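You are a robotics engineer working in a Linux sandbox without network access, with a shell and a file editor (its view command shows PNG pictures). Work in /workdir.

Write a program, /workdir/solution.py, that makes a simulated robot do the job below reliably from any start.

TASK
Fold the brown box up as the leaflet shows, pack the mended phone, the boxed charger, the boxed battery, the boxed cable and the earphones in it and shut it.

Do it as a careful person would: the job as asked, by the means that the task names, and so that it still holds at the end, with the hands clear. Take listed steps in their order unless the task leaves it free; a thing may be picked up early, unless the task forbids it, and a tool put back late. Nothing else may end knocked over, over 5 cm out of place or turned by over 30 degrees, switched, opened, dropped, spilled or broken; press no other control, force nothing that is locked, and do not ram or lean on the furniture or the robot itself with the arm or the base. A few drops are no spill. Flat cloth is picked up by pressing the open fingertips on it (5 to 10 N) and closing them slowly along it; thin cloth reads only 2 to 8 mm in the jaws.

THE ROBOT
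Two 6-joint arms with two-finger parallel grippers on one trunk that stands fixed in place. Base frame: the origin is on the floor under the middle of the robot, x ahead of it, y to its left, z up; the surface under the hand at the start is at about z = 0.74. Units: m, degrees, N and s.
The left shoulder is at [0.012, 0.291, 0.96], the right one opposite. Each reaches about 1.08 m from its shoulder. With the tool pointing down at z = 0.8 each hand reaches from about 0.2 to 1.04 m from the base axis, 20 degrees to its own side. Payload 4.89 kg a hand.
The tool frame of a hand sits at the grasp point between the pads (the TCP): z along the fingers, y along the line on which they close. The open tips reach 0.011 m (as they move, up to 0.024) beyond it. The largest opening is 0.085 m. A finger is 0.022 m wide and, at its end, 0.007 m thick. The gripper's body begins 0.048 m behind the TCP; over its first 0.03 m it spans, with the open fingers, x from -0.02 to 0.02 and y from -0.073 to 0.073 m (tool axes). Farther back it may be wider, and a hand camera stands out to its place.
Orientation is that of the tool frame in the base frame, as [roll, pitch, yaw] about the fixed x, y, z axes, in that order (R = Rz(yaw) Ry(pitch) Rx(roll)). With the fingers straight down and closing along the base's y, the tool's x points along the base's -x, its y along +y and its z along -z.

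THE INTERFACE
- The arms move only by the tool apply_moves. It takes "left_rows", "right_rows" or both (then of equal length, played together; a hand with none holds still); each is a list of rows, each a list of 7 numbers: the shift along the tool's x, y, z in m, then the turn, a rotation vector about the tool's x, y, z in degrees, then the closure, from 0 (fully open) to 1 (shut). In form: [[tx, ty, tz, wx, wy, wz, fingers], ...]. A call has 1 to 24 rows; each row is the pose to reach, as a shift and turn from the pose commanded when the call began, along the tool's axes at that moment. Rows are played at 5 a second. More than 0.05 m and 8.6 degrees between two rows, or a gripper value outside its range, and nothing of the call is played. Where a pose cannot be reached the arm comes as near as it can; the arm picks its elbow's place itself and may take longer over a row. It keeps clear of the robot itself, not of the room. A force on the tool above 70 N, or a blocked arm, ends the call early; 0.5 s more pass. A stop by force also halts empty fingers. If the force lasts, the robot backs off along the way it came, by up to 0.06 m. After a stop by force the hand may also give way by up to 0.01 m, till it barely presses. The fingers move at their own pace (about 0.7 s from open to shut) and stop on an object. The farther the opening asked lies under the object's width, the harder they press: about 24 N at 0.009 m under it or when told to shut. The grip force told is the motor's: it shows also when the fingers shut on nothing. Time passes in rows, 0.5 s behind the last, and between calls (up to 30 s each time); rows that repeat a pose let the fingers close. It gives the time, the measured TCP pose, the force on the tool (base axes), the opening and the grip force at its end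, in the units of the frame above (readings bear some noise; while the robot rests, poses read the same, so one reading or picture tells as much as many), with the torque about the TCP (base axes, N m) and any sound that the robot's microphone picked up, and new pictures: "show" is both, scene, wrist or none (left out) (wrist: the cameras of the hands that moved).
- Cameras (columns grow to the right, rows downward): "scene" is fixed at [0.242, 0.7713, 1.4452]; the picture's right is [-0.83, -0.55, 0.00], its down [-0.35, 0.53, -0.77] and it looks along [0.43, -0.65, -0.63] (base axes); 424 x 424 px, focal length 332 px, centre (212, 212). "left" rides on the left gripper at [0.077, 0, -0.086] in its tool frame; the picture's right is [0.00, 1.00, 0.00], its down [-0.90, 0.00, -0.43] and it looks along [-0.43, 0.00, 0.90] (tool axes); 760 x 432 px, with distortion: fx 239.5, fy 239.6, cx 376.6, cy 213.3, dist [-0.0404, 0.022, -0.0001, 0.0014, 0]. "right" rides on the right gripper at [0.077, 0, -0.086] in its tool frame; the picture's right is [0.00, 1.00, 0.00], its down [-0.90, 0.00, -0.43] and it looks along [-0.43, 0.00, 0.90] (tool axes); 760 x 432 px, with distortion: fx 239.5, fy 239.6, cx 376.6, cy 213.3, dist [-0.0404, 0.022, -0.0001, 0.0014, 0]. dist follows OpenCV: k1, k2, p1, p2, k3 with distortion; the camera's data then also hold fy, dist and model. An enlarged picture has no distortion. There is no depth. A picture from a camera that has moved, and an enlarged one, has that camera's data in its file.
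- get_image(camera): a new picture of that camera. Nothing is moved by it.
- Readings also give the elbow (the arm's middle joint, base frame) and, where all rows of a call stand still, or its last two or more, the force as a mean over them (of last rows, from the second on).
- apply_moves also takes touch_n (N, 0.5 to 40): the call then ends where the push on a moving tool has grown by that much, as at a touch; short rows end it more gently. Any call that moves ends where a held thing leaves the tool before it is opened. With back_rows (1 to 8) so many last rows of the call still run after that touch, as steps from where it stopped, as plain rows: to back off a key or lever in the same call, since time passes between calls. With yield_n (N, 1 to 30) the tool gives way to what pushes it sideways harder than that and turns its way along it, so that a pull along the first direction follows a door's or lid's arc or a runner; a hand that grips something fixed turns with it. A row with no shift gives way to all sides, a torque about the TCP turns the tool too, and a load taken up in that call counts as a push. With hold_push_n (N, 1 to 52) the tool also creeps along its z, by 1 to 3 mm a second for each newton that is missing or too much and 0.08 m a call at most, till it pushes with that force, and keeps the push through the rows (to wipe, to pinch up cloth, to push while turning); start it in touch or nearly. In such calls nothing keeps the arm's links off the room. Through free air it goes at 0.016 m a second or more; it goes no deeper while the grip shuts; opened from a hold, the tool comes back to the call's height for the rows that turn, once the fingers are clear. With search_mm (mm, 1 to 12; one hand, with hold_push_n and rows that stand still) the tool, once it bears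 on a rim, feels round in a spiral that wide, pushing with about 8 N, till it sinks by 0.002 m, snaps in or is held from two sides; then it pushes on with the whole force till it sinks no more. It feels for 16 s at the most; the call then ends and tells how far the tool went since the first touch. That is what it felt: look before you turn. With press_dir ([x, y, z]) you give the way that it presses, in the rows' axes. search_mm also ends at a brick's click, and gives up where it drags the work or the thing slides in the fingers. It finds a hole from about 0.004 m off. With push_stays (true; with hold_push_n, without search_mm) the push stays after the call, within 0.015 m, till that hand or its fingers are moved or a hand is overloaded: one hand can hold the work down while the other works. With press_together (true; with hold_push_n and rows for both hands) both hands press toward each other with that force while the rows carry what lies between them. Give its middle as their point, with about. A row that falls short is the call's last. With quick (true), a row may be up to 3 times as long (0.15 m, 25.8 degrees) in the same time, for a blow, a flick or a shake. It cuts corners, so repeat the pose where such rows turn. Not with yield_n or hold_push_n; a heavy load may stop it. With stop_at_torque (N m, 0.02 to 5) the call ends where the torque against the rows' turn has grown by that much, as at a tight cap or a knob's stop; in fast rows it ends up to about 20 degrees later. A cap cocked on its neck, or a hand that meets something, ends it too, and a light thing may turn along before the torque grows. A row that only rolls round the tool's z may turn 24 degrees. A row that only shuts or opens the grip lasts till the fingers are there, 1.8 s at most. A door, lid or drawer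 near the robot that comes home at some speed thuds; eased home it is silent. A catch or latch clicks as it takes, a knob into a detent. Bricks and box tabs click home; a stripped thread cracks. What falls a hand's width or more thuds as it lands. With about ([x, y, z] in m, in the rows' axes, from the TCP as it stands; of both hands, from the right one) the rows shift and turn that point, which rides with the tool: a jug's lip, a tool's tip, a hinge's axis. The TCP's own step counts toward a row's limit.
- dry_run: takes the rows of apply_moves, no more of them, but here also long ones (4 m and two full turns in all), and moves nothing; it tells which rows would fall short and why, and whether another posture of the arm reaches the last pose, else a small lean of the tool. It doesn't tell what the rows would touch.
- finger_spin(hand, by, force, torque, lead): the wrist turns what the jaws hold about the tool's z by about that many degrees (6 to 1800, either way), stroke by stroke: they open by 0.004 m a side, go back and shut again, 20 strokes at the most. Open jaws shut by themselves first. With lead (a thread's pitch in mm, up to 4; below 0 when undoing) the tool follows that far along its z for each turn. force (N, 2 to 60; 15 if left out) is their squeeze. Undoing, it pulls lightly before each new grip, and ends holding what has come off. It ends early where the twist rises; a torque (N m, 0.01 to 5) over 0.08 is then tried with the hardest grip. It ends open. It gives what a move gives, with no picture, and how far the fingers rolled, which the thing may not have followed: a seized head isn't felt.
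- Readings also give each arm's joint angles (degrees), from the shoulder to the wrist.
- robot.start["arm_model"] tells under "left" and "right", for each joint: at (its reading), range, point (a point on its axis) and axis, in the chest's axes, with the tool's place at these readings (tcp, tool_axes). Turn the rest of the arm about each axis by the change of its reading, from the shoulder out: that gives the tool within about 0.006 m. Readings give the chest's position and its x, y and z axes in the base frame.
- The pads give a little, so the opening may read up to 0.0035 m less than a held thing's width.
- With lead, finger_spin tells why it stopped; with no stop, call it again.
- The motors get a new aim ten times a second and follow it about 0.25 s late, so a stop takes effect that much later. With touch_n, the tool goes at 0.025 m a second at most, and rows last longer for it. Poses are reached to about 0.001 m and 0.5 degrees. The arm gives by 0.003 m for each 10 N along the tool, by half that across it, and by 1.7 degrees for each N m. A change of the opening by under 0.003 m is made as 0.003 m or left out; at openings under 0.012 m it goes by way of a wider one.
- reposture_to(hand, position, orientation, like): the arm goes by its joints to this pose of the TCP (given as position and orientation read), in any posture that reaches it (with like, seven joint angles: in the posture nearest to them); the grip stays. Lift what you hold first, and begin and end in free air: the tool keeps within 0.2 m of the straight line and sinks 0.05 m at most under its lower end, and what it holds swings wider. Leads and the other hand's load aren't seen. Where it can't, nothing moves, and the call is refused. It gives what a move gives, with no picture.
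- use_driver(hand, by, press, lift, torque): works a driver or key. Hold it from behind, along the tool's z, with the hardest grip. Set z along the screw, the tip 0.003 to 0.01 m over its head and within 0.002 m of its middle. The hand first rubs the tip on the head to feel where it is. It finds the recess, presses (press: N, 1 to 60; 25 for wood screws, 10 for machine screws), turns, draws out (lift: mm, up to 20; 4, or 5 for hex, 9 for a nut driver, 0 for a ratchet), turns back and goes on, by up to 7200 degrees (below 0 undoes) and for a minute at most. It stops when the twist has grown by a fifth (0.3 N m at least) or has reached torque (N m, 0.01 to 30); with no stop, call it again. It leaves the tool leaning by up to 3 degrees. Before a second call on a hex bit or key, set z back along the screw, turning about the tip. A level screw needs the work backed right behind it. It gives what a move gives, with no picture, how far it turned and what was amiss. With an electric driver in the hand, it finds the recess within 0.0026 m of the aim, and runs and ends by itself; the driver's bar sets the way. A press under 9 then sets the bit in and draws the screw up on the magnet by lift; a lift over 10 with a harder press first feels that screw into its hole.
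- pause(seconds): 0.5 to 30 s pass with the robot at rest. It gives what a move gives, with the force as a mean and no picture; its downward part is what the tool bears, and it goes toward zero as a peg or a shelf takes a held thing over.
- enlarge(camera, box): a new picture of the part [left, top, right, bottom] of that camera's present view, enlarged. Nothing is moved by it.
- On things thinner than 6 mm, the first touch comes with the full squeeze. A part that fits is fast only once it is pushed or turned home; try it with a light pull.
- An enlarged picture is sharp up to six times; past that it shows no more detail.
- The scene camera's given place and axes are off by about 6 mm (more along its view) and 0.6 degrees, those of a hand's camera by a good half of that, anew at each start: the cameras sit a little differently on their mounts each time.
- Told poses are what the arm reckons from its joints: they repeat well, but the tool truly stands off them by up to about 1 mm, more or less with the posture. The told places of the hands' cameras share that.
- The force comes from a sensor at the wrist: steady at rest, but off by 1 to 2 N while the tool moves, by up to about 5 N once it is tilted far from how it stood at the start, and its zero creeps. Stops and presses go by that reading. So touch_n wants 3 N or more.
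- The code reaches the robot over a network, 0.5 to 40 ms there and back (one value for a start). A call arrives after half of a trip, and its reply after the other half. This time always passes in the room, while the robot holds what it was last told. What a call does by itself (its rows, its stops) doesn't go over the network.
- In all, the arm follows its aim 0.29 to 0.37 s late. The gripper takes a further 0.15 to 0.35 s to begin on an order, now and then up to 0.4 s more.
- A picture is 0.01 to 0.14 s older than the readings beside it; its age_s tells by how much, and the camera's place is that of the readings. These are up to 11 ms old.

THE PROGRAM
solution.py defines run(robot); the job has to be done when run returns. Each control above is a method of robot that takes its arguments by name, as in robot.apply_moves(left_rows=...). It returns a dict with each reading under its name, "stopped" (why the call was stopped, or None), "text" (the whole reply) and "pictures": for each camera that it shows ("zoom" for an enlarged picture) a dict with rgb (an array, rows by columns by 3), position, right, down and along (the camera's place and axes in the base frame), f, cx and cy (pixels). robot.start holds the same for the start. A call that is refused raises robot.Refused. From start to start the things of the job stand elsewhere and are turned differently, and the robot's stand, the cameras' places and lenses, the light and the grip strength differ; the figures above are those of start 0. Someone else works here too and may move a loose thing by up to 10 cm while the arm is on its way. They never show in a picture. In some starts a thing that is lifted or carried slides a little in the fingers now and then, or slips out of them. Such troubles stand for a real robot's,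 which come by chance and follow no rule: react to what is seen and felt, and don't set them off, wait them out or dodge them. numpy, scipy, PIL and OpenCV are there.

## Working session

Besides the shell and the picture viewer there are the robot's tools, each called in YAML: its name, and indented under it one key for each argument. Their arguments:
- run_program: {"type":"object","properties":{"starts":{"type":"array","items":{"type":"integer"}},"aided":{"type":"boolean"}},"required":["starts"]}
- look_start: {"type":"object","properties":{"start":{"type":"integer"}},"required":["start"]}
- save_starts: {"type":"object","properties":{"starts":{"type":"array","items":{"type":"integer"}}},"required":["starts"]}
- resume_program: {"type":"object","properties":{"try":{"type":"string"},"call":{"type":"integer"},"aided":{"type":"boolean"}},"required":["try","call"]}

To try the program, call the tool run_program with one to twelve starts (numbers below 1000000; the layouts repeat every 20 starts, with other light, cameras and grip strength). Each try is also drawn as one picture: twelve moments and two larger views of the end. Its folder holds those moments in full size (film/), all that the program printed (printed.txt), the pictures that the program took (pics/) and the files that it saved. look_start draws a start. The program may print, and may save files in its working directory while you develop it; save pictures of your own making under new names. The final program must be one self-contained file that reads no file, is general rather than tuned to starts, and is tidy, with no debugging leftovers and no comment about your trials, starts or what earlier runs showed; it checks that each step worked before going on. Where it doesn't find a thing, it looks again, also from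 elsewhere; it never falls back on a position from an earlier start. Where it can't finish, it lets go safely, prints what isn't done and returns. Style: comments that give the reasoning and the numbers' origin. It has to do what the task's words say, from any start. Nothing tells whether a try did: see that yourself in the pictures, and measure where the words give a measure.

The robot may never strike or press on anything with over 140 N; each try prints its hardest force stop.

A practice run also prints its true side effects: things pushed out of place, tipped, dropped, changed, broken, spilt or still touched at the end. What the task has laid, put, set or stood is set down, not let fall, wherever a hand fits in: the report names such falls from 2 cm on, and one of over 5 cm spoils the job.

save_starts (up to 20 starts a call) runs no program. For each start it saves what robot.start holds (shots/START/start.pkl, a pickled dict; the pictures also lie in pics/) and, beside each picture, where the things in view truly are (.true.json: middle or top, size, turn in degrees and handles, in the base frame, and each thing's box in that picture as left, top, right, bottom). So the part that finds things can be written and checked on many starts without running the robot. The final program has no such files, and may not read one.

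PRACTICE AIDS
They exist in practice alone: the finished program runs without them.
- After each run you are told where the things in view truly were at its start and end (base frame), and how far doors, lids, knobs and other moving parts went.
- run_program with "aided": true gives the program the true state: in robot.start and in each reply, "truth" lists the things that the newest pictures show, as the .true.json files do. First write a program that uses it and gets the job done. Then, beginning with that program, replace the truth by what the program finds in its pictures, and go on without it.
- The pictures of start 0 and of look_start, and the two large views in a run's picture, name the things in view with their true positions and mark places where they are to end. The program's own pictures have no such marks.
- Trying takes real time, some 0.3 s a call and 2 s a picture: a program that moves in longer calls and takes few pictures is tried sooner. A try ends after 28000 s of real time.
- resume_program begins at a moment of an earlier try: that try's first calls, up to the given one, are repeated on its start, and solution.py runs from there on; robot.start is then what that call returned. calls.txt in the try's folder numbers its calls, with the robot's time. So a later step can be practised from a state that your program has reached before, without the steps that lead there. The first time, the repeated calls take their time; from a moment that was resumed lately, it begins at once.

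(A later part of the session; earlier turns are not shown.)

```bash
cd /workdir && ls . dev runs | head -80 && cat dev/lib.py && cat dev/prim.py
```

```text
.:
dev
overview.py
pics
runs
shots
solution.py
start0

dev:
e1.py
e2.py
geom.py
lib.py
lib0.py
ortho.py
prim.py

runs:
002_start1
003_start2
004_start2
005_start2
006_start12
007_start12
008_start12
009_start12
010_start12
011_start12
012_start12
013_start12
014_start12
015_start12
016_start12
017_start12
018_start12
019_start12
020_start12
021_start12
022_start12
023_start12
import numpy as np, pickle, cv2
from PIL import Image
from scipy.spatial.transform import Rotation as Ro
np.set_printoptions(precision=4,suppress=True,linewidth=200)
def Rm(o): return Ro.from_euler('xyz',o,degrees=True).as_matrix()
def rot(ax,deg):
    ax=np.array(ax,float); return Ro.from_rotvec(ax/np.linalg.norm(ax)*np.radians(deg)).as_matrix()
X,Y,Z=np.eye(3)
DOWN=np.diag([-1.,1,-1])
HANDS=('left','right')
def interp(a,b,n):
    rv=Ro.from_matrix(a[1].T@b[1]).as_rotvec()
    return [(a[0]+(b[0]-a[0])*k/n,a[1]@Ro.from_rotvec(rv*k/n).as_matrix(),b[2]) for k in range(1,n+1)]
class B:
    def __init__(s,robot):
        s.r=robot; s.last=robot.start
        s.c={h:(np.array(robot.start[h+'_position']),Rm(robot.start[h+'_orientation']),0. if robot.start[h+'_grip_width']>0.08 else 1-robot.start[h+'_grip_width']/0.085 if robot.start[h+'_grip_width']>0.004 else 1.) for h in HANDS}
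        s.T={}; s.note(robot.start); s.k=0
        for h in HANDS: s.sync(h,True)
        if 'scene' not in robot.start.get('pictures',{}):
            r=robot.get_image(camera='scene'); s.scene=r['pictures']['scene']; s.note(r)
    def note(s,r):
        s.last={**s.last,**r}
        for t in r.get('truth') or []: s.T[t['name'].replace('brown box ','')]=t
    def pos(s,h): return np.array(s.last[h+'_position'])
    def F(s,h): return np.array(s.last[h+'_ft_force'])
    def sync(s,h,loaded=False):
        R=Rm(s.last[h+'_orientation']); p=s.pos(h)
        if loaded: p=p-R@(np.array([2e-4,2e-4,3e-4])*(R.T@s.F(h))); R=s.c[h][1]
        s.c[h]=(p,R,s.c[h][2])
    def move(s,v=0.04,w=8,hold=0,**kw):
        ways={h:kw.pop(h) for h in HANDS if h in kw}
        for h in ways:
            if not isinstance(ways[h],list): ways[h]=[ways[h]]
        N=max(len(x) for x in ways.values()); P={h:[] for h in ways}; cur={h:s.c[h] for h in ways}
        for i in range(N):
            nxt={}; n=1
            for h in ways:
                q=ways[h][min(i,len(ways[h])-1)]; q=tuple(q)+(None,)*(3-len(q))
                q=tuple(cur[h][j] if q[j] is None else q[j] for j in range(3)); nxt[h]=(np.array(q[0],float),q[1],q[2])
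                n=max(n,int(np.ceil(max(np.linalg.norm(q[0]-cur[h][0])/v,np.degrees(Ro.from_matrix(cur[h][1].T@q[1]).magnitude())/w)-1e-6)))
            for h in ways: P[h]+=interp(cur[h],nxt[h],n); cur[h]=nxt[h]
        for h in ways: P[h]+=[P[h][-1]]*hold
        n=len(next(iter(P.values())))
        for i in range(0,n,24):
            a={}
            for h in ways:
                p0,R0,_=s.c[h]
                a[h+'_rows']=[[float(x) for x in list(R0.T@(q-p0))+list(np.degrees(Ro.from_matrix(R0.T@Q).as_rotvec()))+[g]] for q,Q,g in P[h][i:i+24]]
            r=s.r.apply_moves(**a,**kw); s.note(r)
            for h in ways:
                s.c[h]=P[h][min(n,i+24)-1]
                e=np.linalg.norm(s.pos(h)-s.c[h][0])
                if r['stopped'] or 'yield_n' in kw: s.sync(h)
                elif 'hold_push_n' in kw: s.sync(h,True)
                elif e>0.005+0.0004*np.linalg.norm(s.F(h)): print('SHORT',h,round(e,4),[l for l in r['text'].split('\n') if 'short' in l or 'reach' in l]); s.sync(h)
            if r['stopped']:
                print('STOP',r['stopped'][:90]) if 'as was asked' not in r['stopped'] or kw.get('touch_n',0)>5 else 0; break
        return r
    def frame(s):
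        b=s.T['brown box']; s.C=np.array(b['centre']); s.C[2]=0.74
        d=np.array(s.T['left side']['pivot'])-np.array(s.T['right side']['pivot']) if 'right side' in s.T and 'left side' in s.T and s.fresh else None
        a=b['yaw']+90 if d is None else np.degrees(np.arctan2(d[1],d[0]))-90
        s.Q=rot(Z,a)
    fresh=True
    def W(s,u,v,z): return s.C+s.Q@np.array([u,v,z])/1000
    def L(s,p): return s.Q.T@(np.array(p)-s.C)*1000
    def look(s,cam='scene',name=None,box=None):
        r=s.r.get_image(camera=cam) if box is None else s.r.enlarge(camera=cam,box=box); s.note(r)
        if name: sv(r,name,cam if box is None else 'zoom')
        return r
    def zoom(s,name,c=(0,0,20),half=0.2):
        p=getattr(s,'scene',None) or s.r.start['pictures']['scene']
        d=s.W(*c)-np.array(p['position']); z=d@np.array(p['along']); u=p['f']*(d@np.array(p['right']))/z+p['cx']; v=p['f']*(d@np.array(p['down']))/z+p['cy']; h=p['f']*half/z
        return s.look('scene',name,[int(u-h),int(v-h),int(u+h),int(v+h)])
    def say(s,tag,r=None):
        t=tag+' '
        for h in HANDS: t+=f"{h[0]}:{np.round(s.L(s.pos(h)),1)} F{np.round(s.Q.T@s.F(h),1)} w{s.last[h+'_grip_width']*1000:.1f} "
        if r is not None:
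            t+='\n    '+' '.join(f"{''.join(w[0] for w in q['name'].replace('brown box ','').split())}={q['now']:.0f}" for q in r.get('truth') or [] if 'now' in q)
            for q in r.get('truth') or []:
                if q['name']=='brown box': t+=f" box{np.round(s.L(q['centre']))} yaw{q['yaw']} tilt{q['tilt']}"
        print(t)
def sv(r,n,c='zoom'):
    p=r['pictures'][c]; Image.fromarray(p['rgb']).save(n+'.png'); pickle.dump(p,open(n+'.pkl','wb'))
def tipz(w): return 9.6+13.8*np.sqrt(max(0,1-(w/85.)**2))**1.0 if w<85 else 9.6
def G(w): return float(np.clip(1-w/85.,0,1))
def rz(a): return rot(Z,a)
class P(B):
    def pose(s,pt,R,w=0,side=0):
        """pt: box mm of the finger's inner bottom edge (side +-1) or of the tip's middle (0); R in box axes"""
        q=np.array(pt,float)-R@np.array([0,side*w/2,tipz(w)])
        return (s.W(*q),s.Q@R,G(w))
    def hold(s,h,u,v,R,n=30,z=110):
        s.move(**{h:[s.pose((u,v,z),R),s.pose((u,v,15),R)]})
        s.move(**{h:(s.c[h][0]-Z*0.025,)},touch_n=5,v=0.002)
        s.move(**{h:(None,)},hold=6,hold_push_n=n,push_stays=True,press_dir=list(s.c[h][1].T@-Z))
    def unhold(s,h,z=0.1):
        s.move(**{h:(s.c[h][0]+Z*z,)}); s.sync(h)
    def ang(s,tag,cams=('scene',),names=None,pic=None):
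        A={}
        for c in cams:
            r=s.zoom(pic,(20,0,20),0.25) if c=='scene' else s.look(c,pic and pic+'_'+c)
            for q in r.get('truth') or []:
                if 'now' in q: A[''.join(w[0] for w in q['name'].replace('brown box ','').split())]=q['now']
                if q['name']=='brown box': A['box']=(np.round(s.L(q['centre'])).tolist(),q['yaw'],q['tilt'])
        print(tag,' '.join(f'{k}={v}' for k,v in A.items() if (names is None and (k=='box' or abs(v)>0.5)) or (names and k in names)))
        return A
    def lift(s,h,hinge,out,L,R0,to=55,n=12):
        """hinge: box point on the crease (z=0), out: unit vector from crease to free edge"""
        hinge=np.array(hinge,float); out=np.array(out,float)
        side=np.sign(R0[:,1]@out); R=rot(np.cross(Z,out),3)@R0
        e=hinge+out*(L+6)
        s.move(**{h:[s.pose(e+Z*70,R,85,side),s.pose(e+Z*10,R,85,side)]})
        s.move(**{h:(s.c[h][0]-Z*0.02,)},touch_n=3,v=0.002)
        f0=s.F(h)
        for k in range(3):
            s.move(**{h:(None,)},hold=11 if k==0 else 5,hold_push_n=n,press_dir=list(s.c[h][1].T@s.Q@-out),push_stays=True)
            if (s.F(h)-f0)@s.Q@out>0.75*n: break
        p0=s.c[h][0]; o=s.Q@out
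        way=[(p0+(-o*(L*(1-np.cos(a))+1.5*np.sin(a))+Z*(L*np.sin(a)+1.5*(1-np.cos(a))))/1000,) for a in np.radians(np.linspace(0,to,19)[1:])]
        s.move(**{h:way}); 
        return R,side
    def side(s,h,sv_,stay=False):
        out=np.array([0,sv_,0.]); hinge=out*111.5
        R,side=s.lift(h,hinge,out,45,DOWN,to=35)
        def pt(d,z): return s.pose(hinge+out*d+Z*z,R,85,side)
        s.move(**{h:[pt(54,25)]},v=0.01); s.sync(h)
        way=[pt(54,2)]
        for a in np.radians(np.arange(12,81,6)): way.append(pt(45*np.cos(a)+1.5*np.sin(a)-1.5,max(2,min(45*np.sin(a)-8,28))))
        way+=[pt(-20,28),pt(-33,24),pt(-35,9)]
        s.move(**{h:way},v=0.008,hold=1); s.r.pause(seconds=7)
        if stay: return pt
        s.move(**{h:[pt(-30,30),pt(20,35),pt(20,70)]},v=0.012); s.sync(h)
    def ear(s,h,su,sv_,R,peak=148,start=-58,z=8,r=35):
        H=np.array([su*78.2,sv_*111.5,0])
        def pt(f,z):
            r=np.interp(f,[30,110],[44,28]); f=np.radians(f); d=np.array([su*np.cos(f),-sv_*np.sin(f),0]); n=np.array([su*np.sin(f),sv_*np.cos(f),0])
            return s.pose(H+r*d+n*(1.5+11*abs(n@R[:,0])+7*abs(n@R[:,1]))+Z*z,R)
        s.move(**{h:[pt(start,70),pt(start,z)]})
        s.move(**{h:[pt(f,z) for f in np.linspace(start,peak,17)[1:]]},hold=2,touch_n=10); s.r.pause(seconds=5); s.ang('peak',[h],[('l' if sv_>0 else 'r')+('f' if su<0 else 'b')+'e'])
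        s.move(**{h:[pt(f,z) for f in np.linspace(peak,60,6)[1:]]+[pt(60,70)]})
    def square(s,h,sv_,R):
        s.move(**{h:[s.pose((0,sv_*140,70),R),s.pose((0,sv_*140,25),R)]})
        s.move(**{h:s.pose((0,sv_*119,25),R)},v=0.002,touch_n=3); s.say('square')
        s.move(**{h:[s.pose((0,sv_*140,25),R),s.pose((0,sv_*140,70),R)]})
```

```bash
cd /workdir && cat dev/e1.py dev/e2.py; tail -5 runs/023_start12/calls.txt; ls runs/023_start12; cat dev/geom.py dev/ortho.py
```

```text
def run(robot):
    b=P(robot); b.frame()
    RL=rot(X,-25)@rz(-90)@DOWN; RR=rot(X,25)@rz(90)@DOWN
    b.hold('left',0,70,RL)
    b.side('right',-1)
    b.unhold('left'); b.move(left=b.pose((0,200,150),DOWN,85))
    b.hold('right',0,-40,RR,z=80)
    b.side('left',1)
    b.ear('left',-1,1,rz(-90)@DOWN)
    b.ear('left',1,1,rz(-90)@DOWN); b.square('left',1,rz(-90)@DOWN); b.ang('ears',['left'])
    b.unhold('right'); b.move(right=b.pose((0,-200,150),rz(90)@DOWN))
    b.hold('left',30,55,RL,z=90)
    b.ear('right',1,-1,rz(90)@DOWN)
    b.ear('right',-1,-1,rz(90)@DOWN); b.square('right',-1,rz(90)@DOWN); b.ang('ears',['right','scene'],pic='a')
    h='right'; out=-X; hinge=out*81.5; b.C=np.array(b.T['brown box']['centre'][:2]+[0.74])
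    R,side=b.lift(h,hinge,out,96,rz(90)@DOWN,to=36,n=9); b.ang('lift',['scene'],['fw','wt','iw'])
    def pt(d,z): return b.pose(hinge+out*d+Z*z,R,85,side)
    b.move(right=pt(105,52),v=0.01); b.sync(h); b.ang('rel',['scene'],['fw','wt','iw'])
    b.move(right=[pt(104,2)])
    way=[pt(93*np.cos(a),max(2,min(96*np.sin(a)-9,82))) for a in np.radians(np.arange(7,86,4))]
    b.move(right=way,v=0.008); b.ang('up',['scene']); print(b.T['brown box'])
def run(robot):
    b=P(robot); b.C=np.array([0.604,-0.017,0.74]); b.Q=rz(2.7)
    h='right'; out=-X; hinge=out*81.5; L=96
    R0=rz(90)@DOWN
    side=np.sign(R0[:,1]@out)
    def A(t,pic=None): b.ang(f'{t} {np.round(b.L(b.pos(h)))} {np.round(b.Q.T@b.F(h),1)} w{b.last[h+"_grip_width"]*1000:.1f}',['scene',h],['fw','wt','iw','ls','rs','lfe','rfe'],pic)
    def q(u,z,w=30,R=R0): return b.pose((u,0,z),R,w,-side)   # inner finger's pad edge
    b.move(right=[q(-135,100),q(-135,72)],hold=3)
    b.move(right=[q(-75,72),q(-58,66)],v=0.006); A('in')
    for u,z in((-54,55),(-54,46),(-54,38),(-54,30),(-54,22),(-54,15)):
        b.move(right=q(u,z),v=0.004,hold=1); A(f'{u},{z}')
    for w in (22,16,12,8):
        b.move(right=q(-84+w+(1 if w<10 else 0),15,w),v=0.002,hold=4); A(f'w{w}'); print([l for l in b.last['text'].split('\n') if 'sound' in l or 'click' in l])
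    b.move(right=q(-60,15,40),hold=4); A('open')
    b.move(right=q(-60,100,40)); A('up','b')
133 233.1 s enlarge
134 233.1 s get_image
135 234.4 s apply_moves
136 234.4 s enlarge
137 234.5 s get_image
b.pkl
b.png
b_right.pkl
b_right.png
calls.txt
film
film.png
pics
printed.txt
solution.py
import json,numpy as np
A={}
for s in range(20):
    T={}
    for c in ['scene','left','right']:
        for t in json.load(open(f'shots/{s}/pics/000_{c}.true.json'))['things']: T.setdefault(t['name'],t)
    b=T['brown box']; C=np.array(b['centre'][:2]); a=np.radians(b['yaw']+90)
    # refine yaw
    d=np.array(T['brown box left side']['centre'][:2])-C
    if 'brown box right side' in T: d=np.array(T['brown box left side']['centre'][:2])-np.array(T['brown box right side']['centre'][:2])
    a=np.arctan2(d[1],d[0])-np.pi/2
    M=np.array([[np.cos(a),np.sin(a)],[-np.sin(a),np.cos(a)]])
    for n,t in T.items():
        if n.startswith('brown box ') :
            for k in('centre','pivot','top'):
                if k in t: A.setdefault((n,k),[]).append(M@(np.array(t[k][:2])-C))
            if 'handles' in t: A.setdefault((n,'h'),[]).append(M@(np.array(t['handles'][0][:2])-C))
    if 'small black mat' in T: print(T['small black mat'])
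    print(s,[(n,T[n]['size']) for n in T if n in('mended phone','boxed charger','boxed battery','boxed cable','earphones')]) if s<3 else 0
for k,v in sorted(A.items()): print(k,np.round(np.mean(v,0)*1000,1),np.round(np.std(v,0)*1000,1),len(v))
import numpy as np,cv2,pickle
def proj(p,X):
    d=X-np.array(p['position']); z=d@np.array(p['along']); x=d@np.array(p['right'])/z; y=d@np.array(p['down'])/z
    if p.get('dist') is not None:
        k1,k2,p1,p2,k3=p['dist']; r2=x*x+y*y; k=1+k1*r2+k2*r2*r2+k3*r2**3
        x,y=x*k+2*p1*x*y+p2*(r2+2*x*x),y*k+p1*(r2+2*y*y)+2*p2*x*y
    u=p['f']*x+p['cx']; v=p.get('fy',p['f'])*y+p['cy']
    u=np.where(z>0,u,-1); return u,v
def ortho(p,O,ex,ey,W,H,res):
    i,j=np.meshgrid(np.arange(W),np.arange(H)); X=np.array(O)+i[...,None]*res*np.array(ex)+j[...,None]*res*np.array(ey)
    u,v=proj(p,X); h,w=p['rgb'].shape[:2]
    return cv2.remap(p['rgb'],(u-.5).astype('f4'),(v-.5).astype('f4'),cv2.INTER_LINEAR),(u>2)&(u<w-2)&(v>2)&(v<h-2),u,v
```

View /workdir/runs/023_start12/b.png

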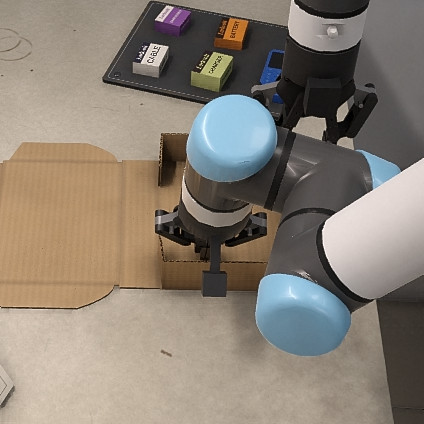

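View /workdir/runs/023_start12/b_right.png

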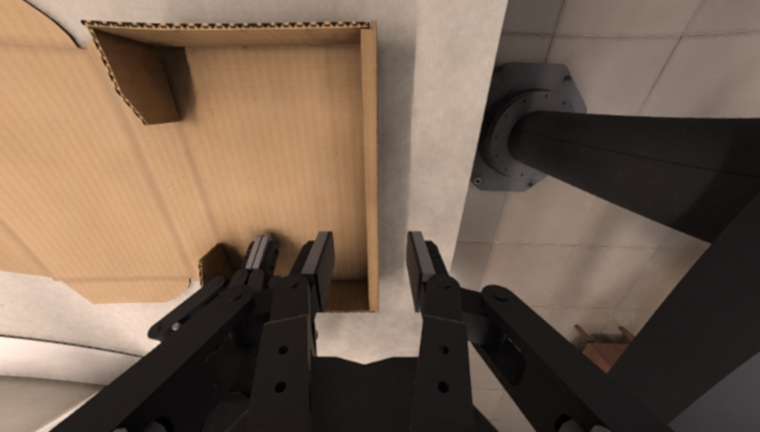

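View /workdir/pics/leaflet.png

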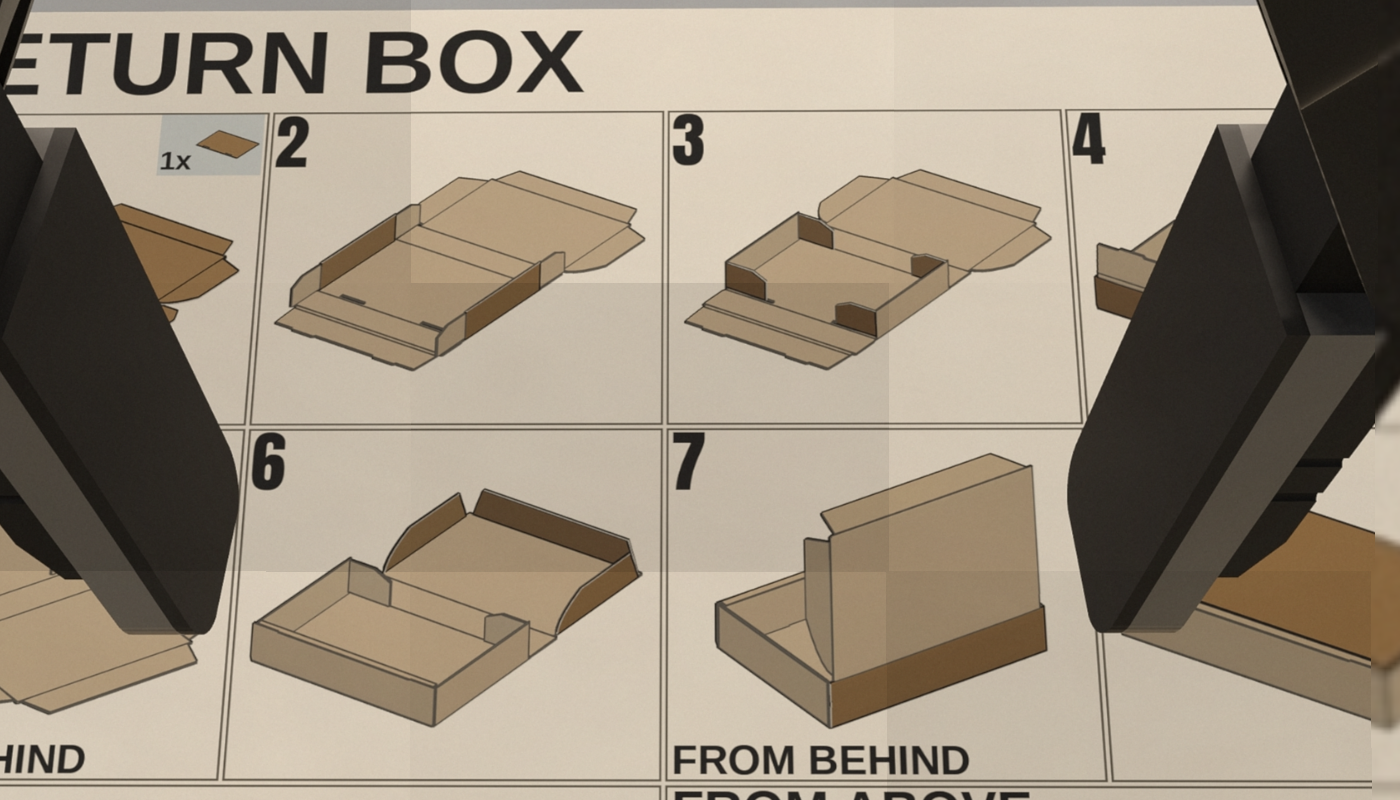

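View /workdir/pics/blank.png

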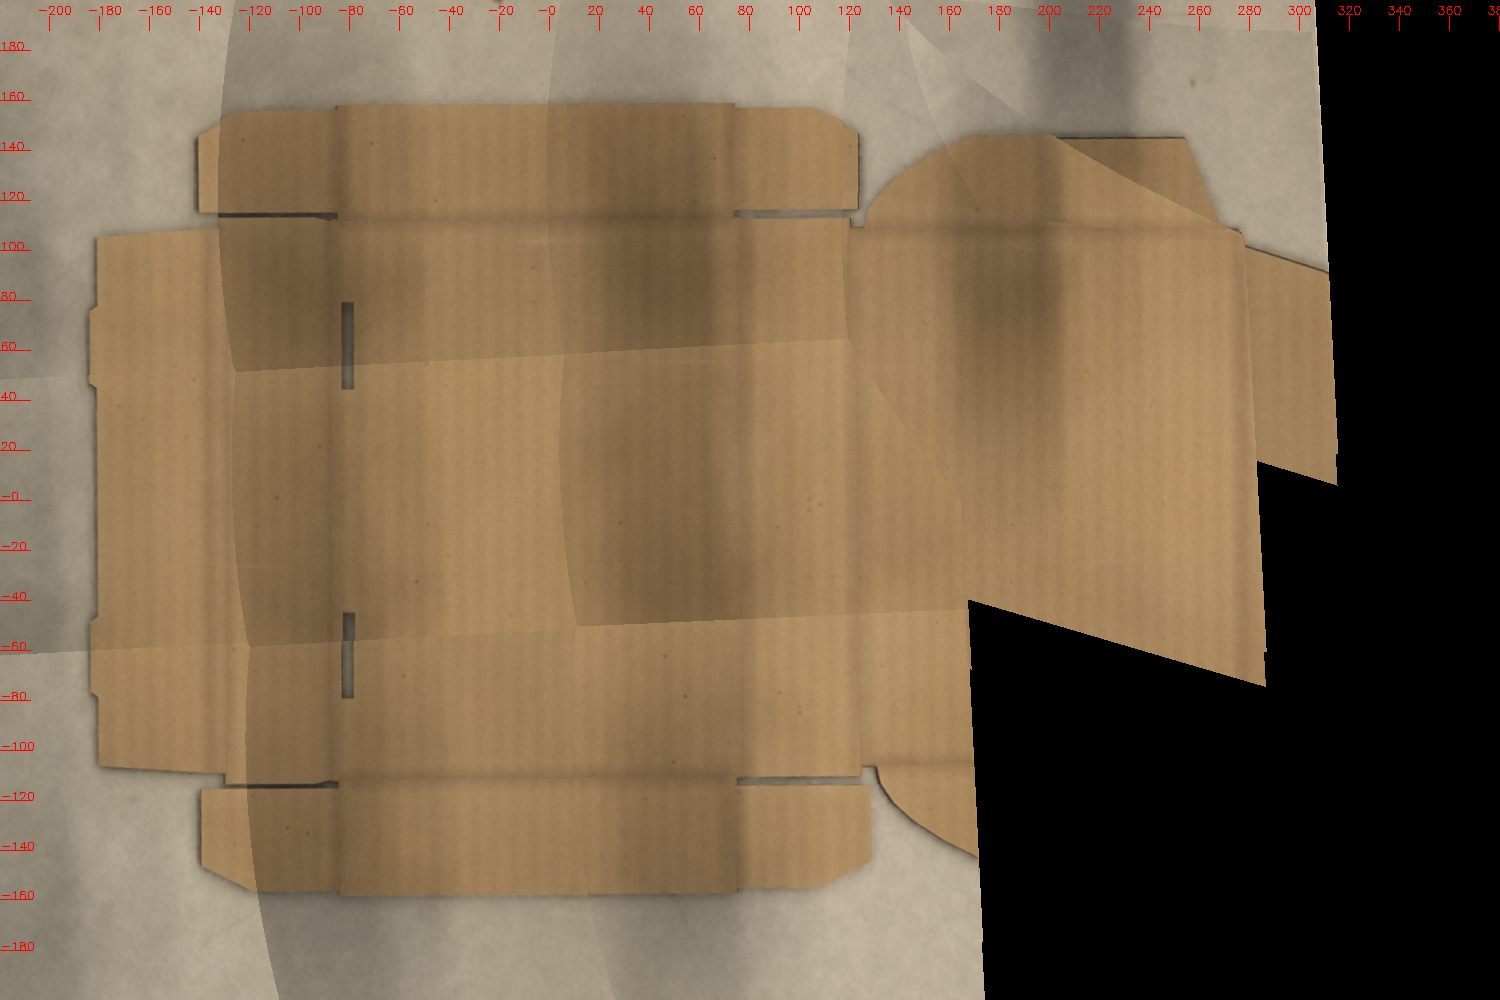

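```bash
cd /workdir && cat runs/023_start12/printed.txt; cat runs/023_start12/calls.txt | head -20; python3 -c "
import json
for c in ['scene','left','right']:
    d=json.load(open(f'shots/12/pics/000_{c}.true.json'))
    print(c,[k for k in d])
    for t in d['things']: print('  ',t)
"
```

```text
in [-73.   0.  88.] [-2.1 -0.2  0.6] w29.7 iw=3.1 wt=54.1 ls=88.4 fw=90.5 lfe=90.0 rfe=90.0 rs=88.6
-54,55 [-69.   0.  79.] [-1.6 -1.2  3.5] w29.7 iw=6.1 wt=69.4 ls=88.4 fw=90.5 lfe=90.0 rfe=90.0 rs=88.6
-54,46 [-68.   0.  70.] [-0.7 -1.1  4.9] w29.7 wt=83.1 iw=8.3 fw=90.5 ls=88.9 lfe=90.0 rfe=90.0 rs=88.9
-54,38 [-69.   0.  63.] [-2.6 -1.7  7.5] w30.4 wt=96.0 iw=9.9 fw=90.5 ls=89.9 lfe=90.0 rfe=90.0 rs=89.9
-54,30 [-69.   1.  58.] [-4.8 -2.4 13.6] w31.5 wt=98.5 iw=17.5 fw=90.6 ls=90.0 lfe=90.0 rfe=90.0 rs=90.0
-54,22 [-69.   0.  50.] [-6.8 -3.3 14.9] w32.0 wt=98.6 iw=36.8 fw=90.6 ls=90.1 lfe=90.0 rfe=90.0 rs=90.1
-54,15 [-69.   1.  40.] [-3.7  0.8  7.4] w29.9 wt=97.7 iw=45.3 fw=90.5 ls=90.1 lfe=90.0 rfe=90.0 rs=90.1
w22 [-73.   0.  38.] [-3.  -1.7  1.9] w22.1 wt=96.1 iw=61.5 fw=89.3 ls=90.1 lfe=89.6 rfe=89.6 rs=90.1
[]
w16 [-75.   0.  38.] [ 1.2 -0.3  1.4] w19.1 wt=87.0 iw=76.0 fw=88.5 ls=90.1 lfe=89.5 rfe=89.5 rs=90.1
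[]
w12 [-77.   0.  39.] [ 3.2 -0.3  3.7] w15.6 wt=76.8 iw=92.1 fw=88.7 ls=90.1 lfe=89.5 rfe=89.5 rs=90.1
[]
w8 [-80.   0.  39.] [-0.9 -2.1  4.3] w9.2 wt=71.4 iw=108.7 fw=89.9 ls=90.1 lfe=89.6 rfe=89.6 rs=90.1
[]
open [-79.   0.  36.] [ 0.2 -0.4 -0.1] w40.5 wt=77.7 iw=101.2 fw=89.5 ls=90.1 lfe=89.6 rfe=89.6 rs=90.1
up [-80.   1. 121.] [-0.1  0.  -0.9] w40.5 ls=90.1 wt=78.4 iw=100.6 fw=89.5 lfe=89.6 rfe=89.6
1 3.7 s apply_moves
2 5.5 s apply_moves
3 7.6 s apply_moves
4 10.8 s apply_moves
5 12.8 s apply_moves
6 15.8 s apply_moves
7 20.1 s apply_moves
8 21.3 s apply_moves
9 26.8 s apply_moves
10 27.6 s apply_moves
11 35.2 s pause
12 38.7 s apply_moves
13 40.0 s apply_moves
14 43.0 s apply_moves
15 47.4 s apply_moves
16 49.3 s apply_moves
17 51.4 s apply_moves
18 53.0 s apply_moves
19 54.9 s apply_moves
20 58.0 s apply_moves
scene ['time_s', 'things']
   {'name': 'brown box', 'centre': [0.599, -0.018, 0.741], 'size': [0.223, 0.163, 0.003], 'yaw': -88.0, 'tilt': 0, 'foot_top_z': [0.74, 0.743], 'box': [227, 174, 282, 224]}
   {'name': 'mended phone', 'centre': [0.53, -0.305, 0.754], 'size': [0.104, 0.043, 0.016], 'yaw': -103.0, 'tilt': 0, 'foot_top_z': [0.746, 0.762], 'box': [262, 132, 278, 153]}
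   {'name': 'brown box inside', 'top': [0.601, -0.018, 0.743], 'size': [0.196, 0.126], 'yaw': -88.0}
   {'name': 'boxed charger', 'centre': [0.623, -0.305, 0.758], 'size': [0.056, 0.042, 0.024], 'yaw': -110.0, 'tilt': 0, 'foot_top_z': [0.746, 0.77], 'box': [237, 133, 254, 148]}
   {'name': 'boxed battery', 'centre': [0.595, -0.406, 0.754], 'size': [0.056, 0.04, 0.016], 'yaw': -101.0, 'tilt': 0, 'foot_top_z': [0.746, 0.762], 'box': [246, 120, 259, 133]}
   {'name': 'boxed cable', 'centre': [0.71, -0.329, 0.755], 'size': [0.052, 0.038, 0.019], 'yaw': -104.0, 'tilt': 0, 'foot_top_z': [0.746, 0.765], 'box': [215, 129, 229, 143]}
   {'name': 'earphones', 'centre': [0.682, -0.43, 0.755], 'size': [0.044, 0.04, 0.019], 'yaw': -112.0, 'tilt': 0, 'foot_top_z': [0.746, 0.765], 'box': [224, 116, 238, 128]}
   {'name': 'brown box left side', 'centre': [0.593, 0.116, 0.741], 'moves': 'turns', 'axis': [1.0, 0.04, 0.0], 'pivot': [0.594, 0.094, 0.741], 'now': 0.0, 'shut_open': [90.0, 0.0], 'box': [228, 223, 282, 236]}
   {'name': 'brown box left front ear', 'centre': [0.487, 0.112, 0.741], 'handles': [[0.465, 0.102, 0.741]], 'moves': 'turns', 'axis': [-0.04, 1.0, 0.0], 'pivot': [0.515, 0.114, 0.741], 'now': 0.0, 'shut_open': [90.0, 0.0], 'box': [281, 225, 302, 236]}
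   {'name': 'brown box front wall', 'centre': [0.495, -0.022, 0.741], 'moves': 'turns', 'axis': [-0.04, 1.0, 0.0], 'pivot': [0.517, -0.021, 0.741], 'now': -0.0, 'shut_open': [90.0, 0.0], 'box': [275, 175, 297, 225]}
   {'name': 'brown box wall top', 'centre': [0.469, -0.023, 0.741], 'moves': 'turns', 'axis': [-0.04, 1.0, 0.0], 'pivot': [0.472, -0.023, 0.741], 'now': -0.0, 'shut_open': [90.0, 0.0], 'box': [288, 176, 299, 224]}
   {'name': 'brown box left back ear', 'centre': [0.697, 0.121, 0.741], 'handles': [[0.716, 0.112, 0.741]], 'moves': 'turns', 'axis': [0.04, -1.0, 0.0], 'pivot': [0.671, 0.12, 0.741], 'now': 0.0, 'shut_open': [90.0, 0.0], 'box': [210, 223, 228, 234]}
   {'name': 'brown box inner wall', 'centre': [0.444, -0.024, 0.741], 'handles': [[0.429, -0.025, 0.741]], 'moves': 'turns', 'axis': [-0.04, 1.0, 0.0], 'pivot': [0.466, -0.023, 0.741], 'now': -0.0, 'shut_open': [90.0, 0.0], 'box': [290, 176, 313, 224]}
   {'name': 'brown box back wall', 'centre': [0.703, -0.013, 0.741], 'moves': 'turns', 'axis': [0.04, -1.0, 0.0], 'pivot': [0.68, -0.014, 0.741], 'now': -0.0, 'shut_open': [90.0, 0.0], 'box': [212, 174, 227, 223]}
   {'name': 'small black mat', 'centre': [0.613, -0.359, 0.743], 'size': [0.218, 0.278, 0.006], 'yaw': -106.0, 'tilt': 0, 'foot_top_z': [0.74, 0.746], 'box': [204, 114, 286, 160]}
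   {'name': 'brown box right side', 'centre': [0.605, -0.152, 0.741], 'moves': 'turns', 'axis': [-1.0, -0.04, 0.0], 'pivot': [0.604, -0.129, 0.741], 'now': 0.0, 'shut_open': [90.0, 0.0], 'box': [228, 166, 274, 175]}
left ['time_s', 'things']
   {'name': 'brown box', 'centre': [0.599, -0.018, 0.741], 'size': [0.223, 0.163, 0.003], 'yaw': -88.0, 'tilt': 0, 'foot_top_z': [0.74, 0.743], 'box': [238, 125, 390, 226]}
   {'name': 'mended phone', 'centre': [0.53, -0.305, 0.754], 'size': [0.104, 0.043, 0.016], 'yaw': -103.0, 'tilt': 0, 'foot_top_z': [0.746, 0.762], 'box': [67, 111, 163, 160]}
   {'name': 'brown box inside', 'top': [0.601, -0.018, 0.743], 'size': [0.196, 0.126], 'yaw': -88.0}
   {'name': 'boxed charger', 'centre': [0.623, -0.305, 0.758], 'size': [0.056, 0.042, 0.024], 'yaw': -110.0, 'tilt': 0, 'foot_top_z': [0.746, 0.77], 'box': [117, 178, 169, 217]}
   {'name': 'boxed battery', 'centre': [0.595, -0.406, 0.754], 'size': [0.056, 0.04, 0.016], 'yaw': -101.0, 'tilt': 0, 'foot_top_z': [0.746, 0.762], 'box': [37, 162, 103, 195]}
   {'name': 'boxed cable', 'centre': [0.71, -0.329, 0.755], 'size': [0.052, 0.038, 0.019], 'yaw': -104.0, 'tilt': 0, 'foot_top_z': [0.746, 0.765], 'box': [130, 227, 173, 255]}
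   {'name': 'earphones', 'centre': [0.682, -0.43, 0.755], 'size': [0.044, 0.04, 0.019], 'yaw': -112.0, 'tilt': 0, 'foot_top_z': [0.746, 0.765], 'box': [61, 212, 108, 244]}
   {'name': 'brown box left side', 'centre': [0.593, 0.116, 0.741], 'moves': 'turns', 'axis': [1.0, 0.04, 0.0], 'pivot': [0.594, 0.094, 0.741], 'now': 0.0, 'shut_open': [90.0, 0.0], 'box': [387, 125, 418, 222]}
   {'name': 'brown box left front ear', 'centre': [0.487, 0.112, 0.741], 'handles': [[0.465, 0.102, 0.741]], 'moves': 'turns', 'axis': [-0.04, 1.0, 0.0], 'pivot': [0.515, 0.114, 0.741], 'now': 0.0, 'shut_open': [90.0, 0.0], 'box': [389, 81, 418, 127]}
   {'name': 'brown box front wall', 'centre': [0.495, -0.022, 0.741], 'moves': 'turns', 'axis': [-0.04, 1.0, 0.0], 'pivot': [0.517, -0.021, 0.741], 'now': -0.0, 'shut_open': [90.0, 0.0], 'box': [229, 90, 388, 131]}
   {'name': 'brown box wall top', 'centre': [0.469, -0.023, 0.741], 'moves': 'turns', 'axis': [-0.04, 1.0, 0.0], 'pivot': [0.472, -0.023, 0.741], 'now': -0.0, 'shut_open': [90.0, 0.0], 'box': [231, 85, 385, 98]}
   {'name': 'brown box left back ear', 'centre': [0.697, 0.121, 0.741], 'handles': [[0.716, 0.112, 0.741]], 'moves': 'turns', 'axis': [0.04, -1.0, 0.0], 'pivot': [0.671, 0.12, 0.741], 'now': 0.0, 'shut_open': [90.0, 0.0], 'box': [391, 221, 414, 246]}
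   {'name': 'brown box inner wall', 'centre': [0.444, -0.024, 0.741], 'handles': [[0.429, -0.025, 0.741]], 'moves': 'turns', 'axis': [-0.04, 1.0, 0.0], 'pivot': [0.466, -0.023, 0.741], 'now': -0.0, 'shut_open': [90.0, 0.0], 'box': [223, 47, 385, 93]}
   {'name': 'brown box back wall', 'centre': [0.703, -0.013, 0.741], 'moves': 'turns', 'axis': [0.04, -1.0, 0.0], 'pivot': [0.68, -0.014, 0.741], 'now': -0.0, 'shut_open': [90.0, 0.0], 'box': [264, 222, 389, 249]}
   {'name': 'small black mat', 'centre': [0.613, -0.359, 0.743], 'size': [0.218, 0.278, 0.006], 'yaw': -106.0, 'tilt': 0, 'foot_top_z': [0.74, 0.746], 'box': [-18, 65, 192, 270]}
   {'name': 'brown box right side', 'centre': [0.605, -0.152, 0.741], 'moves': 'turns', 'axis': [-1.0, -0.04, 0.0], 'pivot': [0.604, -0.129, 0.741], 'now': 0.0, 'shut_open': [90.0, 0.0], 'box': [211, 133, 264, 226]}
right ['time_s', 'things']
   {'name': 'brown box', 'centre': [0.599, -0.018, 0.741], 'size': [0.223, 0.163, 0.003], 'yaw': -88.0, 'tilt': 0, 'foot_top_z': [0.74, 0.743], 'box': [489, 195, 621, 270]}
   {'name': 'mended phone', 'centre': [0.53, -0.305, 0.754], 'size': [0.104, 0.043, 0.016], 'yaw': -103.0, 'tilt': 0, 'foot_top_z': [0.746, 0.762], 'box': [377, 189, 439, 224]}
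   {'name': 'brown box inside', 'top': [0.601, -0.018, 0.743], 'size': [0.196, 0.126], 'yaw': -88.0}
   {'name': 'boxed charger', 'centre': [0.623, -0.305, 0.758], 'size': [0.056, 0.042, 0.024], 'yaw': -110.0, 'tilt': 0, 'foot_top_z': [0.746, 0.77], 'box': [388, 236, 424, 267]}
   {'name': 'boxed battery', 'centre': [0.595, -0.406, 0.754], 'size': [0.056, 0.04, 0.016], 'yaw': -101.0, 'tilt': 0, 'foot_top_z': [0.746, 0.762], 'box': [338, 225, 370, 250]}
   {'name': 'boxed cable', 'centre': [0.71, -0.329, 0.755], 'size': [0.052, 0.038, 0.019], 'yaw': -104.0, 'tilt': 0, 'foot_top_z': [0.746, 0.765], 'box': [378, 272, 407, 295]}
   {'name': 'earphones', 'centre': [0.682, -0.43, 0.755], 'size': [0.044, 0.04, 0.019], 'yaw': -112.0, 'tilt': 0, 'foot_top_z': [0.746, 0.765], 'box': [331, 261, 357, 286]}
   {'name': 'brown box left side', 'centre': [0.593, 0.116, 0.741], 'moves': 'turns', 'axis': [1.0, 0.04, 0.0], 'pivot': [0.594, 0.094, 0.741], 'now': 0.0, 'shut_open': [90.0, 0.0], 'box': [590, 195, 646, 265]}
   {'name': 'brown box left front ear', 'centre': [0.487, 0.112, 0.741], 'handles': [[0.465, 0.102, 0.741]], 'moves': 'turns', 'axis': [-0.04, 1.0, 0.0], 'pivot': [0.515, 0.114, 0.741], 'now': 0.0, 'shut_open': [90.0, 0.0], 'box': [621, 164, 655, 197]}
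   {'name': 'brown box front wall', 'centre': [0.495, -0.022, 0.741], 'moves': 'turns', 'axis': [-0.04, 1.0, 0.0], 'pivot': [0.517, -0.021, 0.741], 'now': -0.0, 'shut_open': [90.0, 0.0], 'box': [499, 171, 633, 200]}
   {'name': 'brown box wall top', 'centre': [0.469, -0.023, 0.741], 'moves': 'turns', 'axis': [-0.04, 1.0, 0.0], 'pivot': [0.472, -0.023, 0.741], 'now': -0.0, 'shut_open': [90.0, 0.0], 'box': [506, 168, 631, 177]}
   {'name': 'brown box left back ear', 'centre': [0.697, 0.121, 0.741], 'handles': [[0.716, 0.112, 0.741]], 'moves': 'turns', 'axis': [0.04, -1.0, 0.0], 'pivot': [0.671, 0.12, 0.741], 'now': 0.0, 'shut_open': [90.0, 0.0], 'box': [583, 264, 611, 284]}
   {'name': 'brown box inner wall', 'centre': [0.444, -0.024, 0.741], 'handles': [[0.429, -0.025, 0.741]], 'moves': 'turns', 'axis': [-0.04, 1.0, 0.0], 'pivot': [0.466, -0.023, 0.741], 'now': -0.0, 'shut_open': [90.0, 0.0], 'box': [506, 142, 642, 173]}
   {'name': 'brown box back wall', 'centre': [0.703, -0.013, 0.741], 'moves': 'turns', 'axis': [0.04, -1.0, 0.0], 'pivot': [0.68, -0.014, 0.741], 'now': -0.0, 'shut_open': [90.0, 0.0], 'box': [498, 266, 589, 285]}
   {'name': 'small black mat', 'centre': [0.613, -0.359, 0.743], 'size': [0.218, 0.278, 0.006], 'yaw': -106.0, 'tilt': 0, 'foot_top_z': [0.74, 0.746], 'box': [313, 162, 456, 302]}
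   {'name': 'brown box right side', 'centre': [0.605, -0.152, 0.741], 'moves': 'turns', 'axis': [-1.0, -0.04, 0.0], 'pivot': [0.604, -0.129, 0.741], 'now': 0.0, 'shut_open': [90.0, 0.0], 'box': [469, 202, 500, 258]}
```

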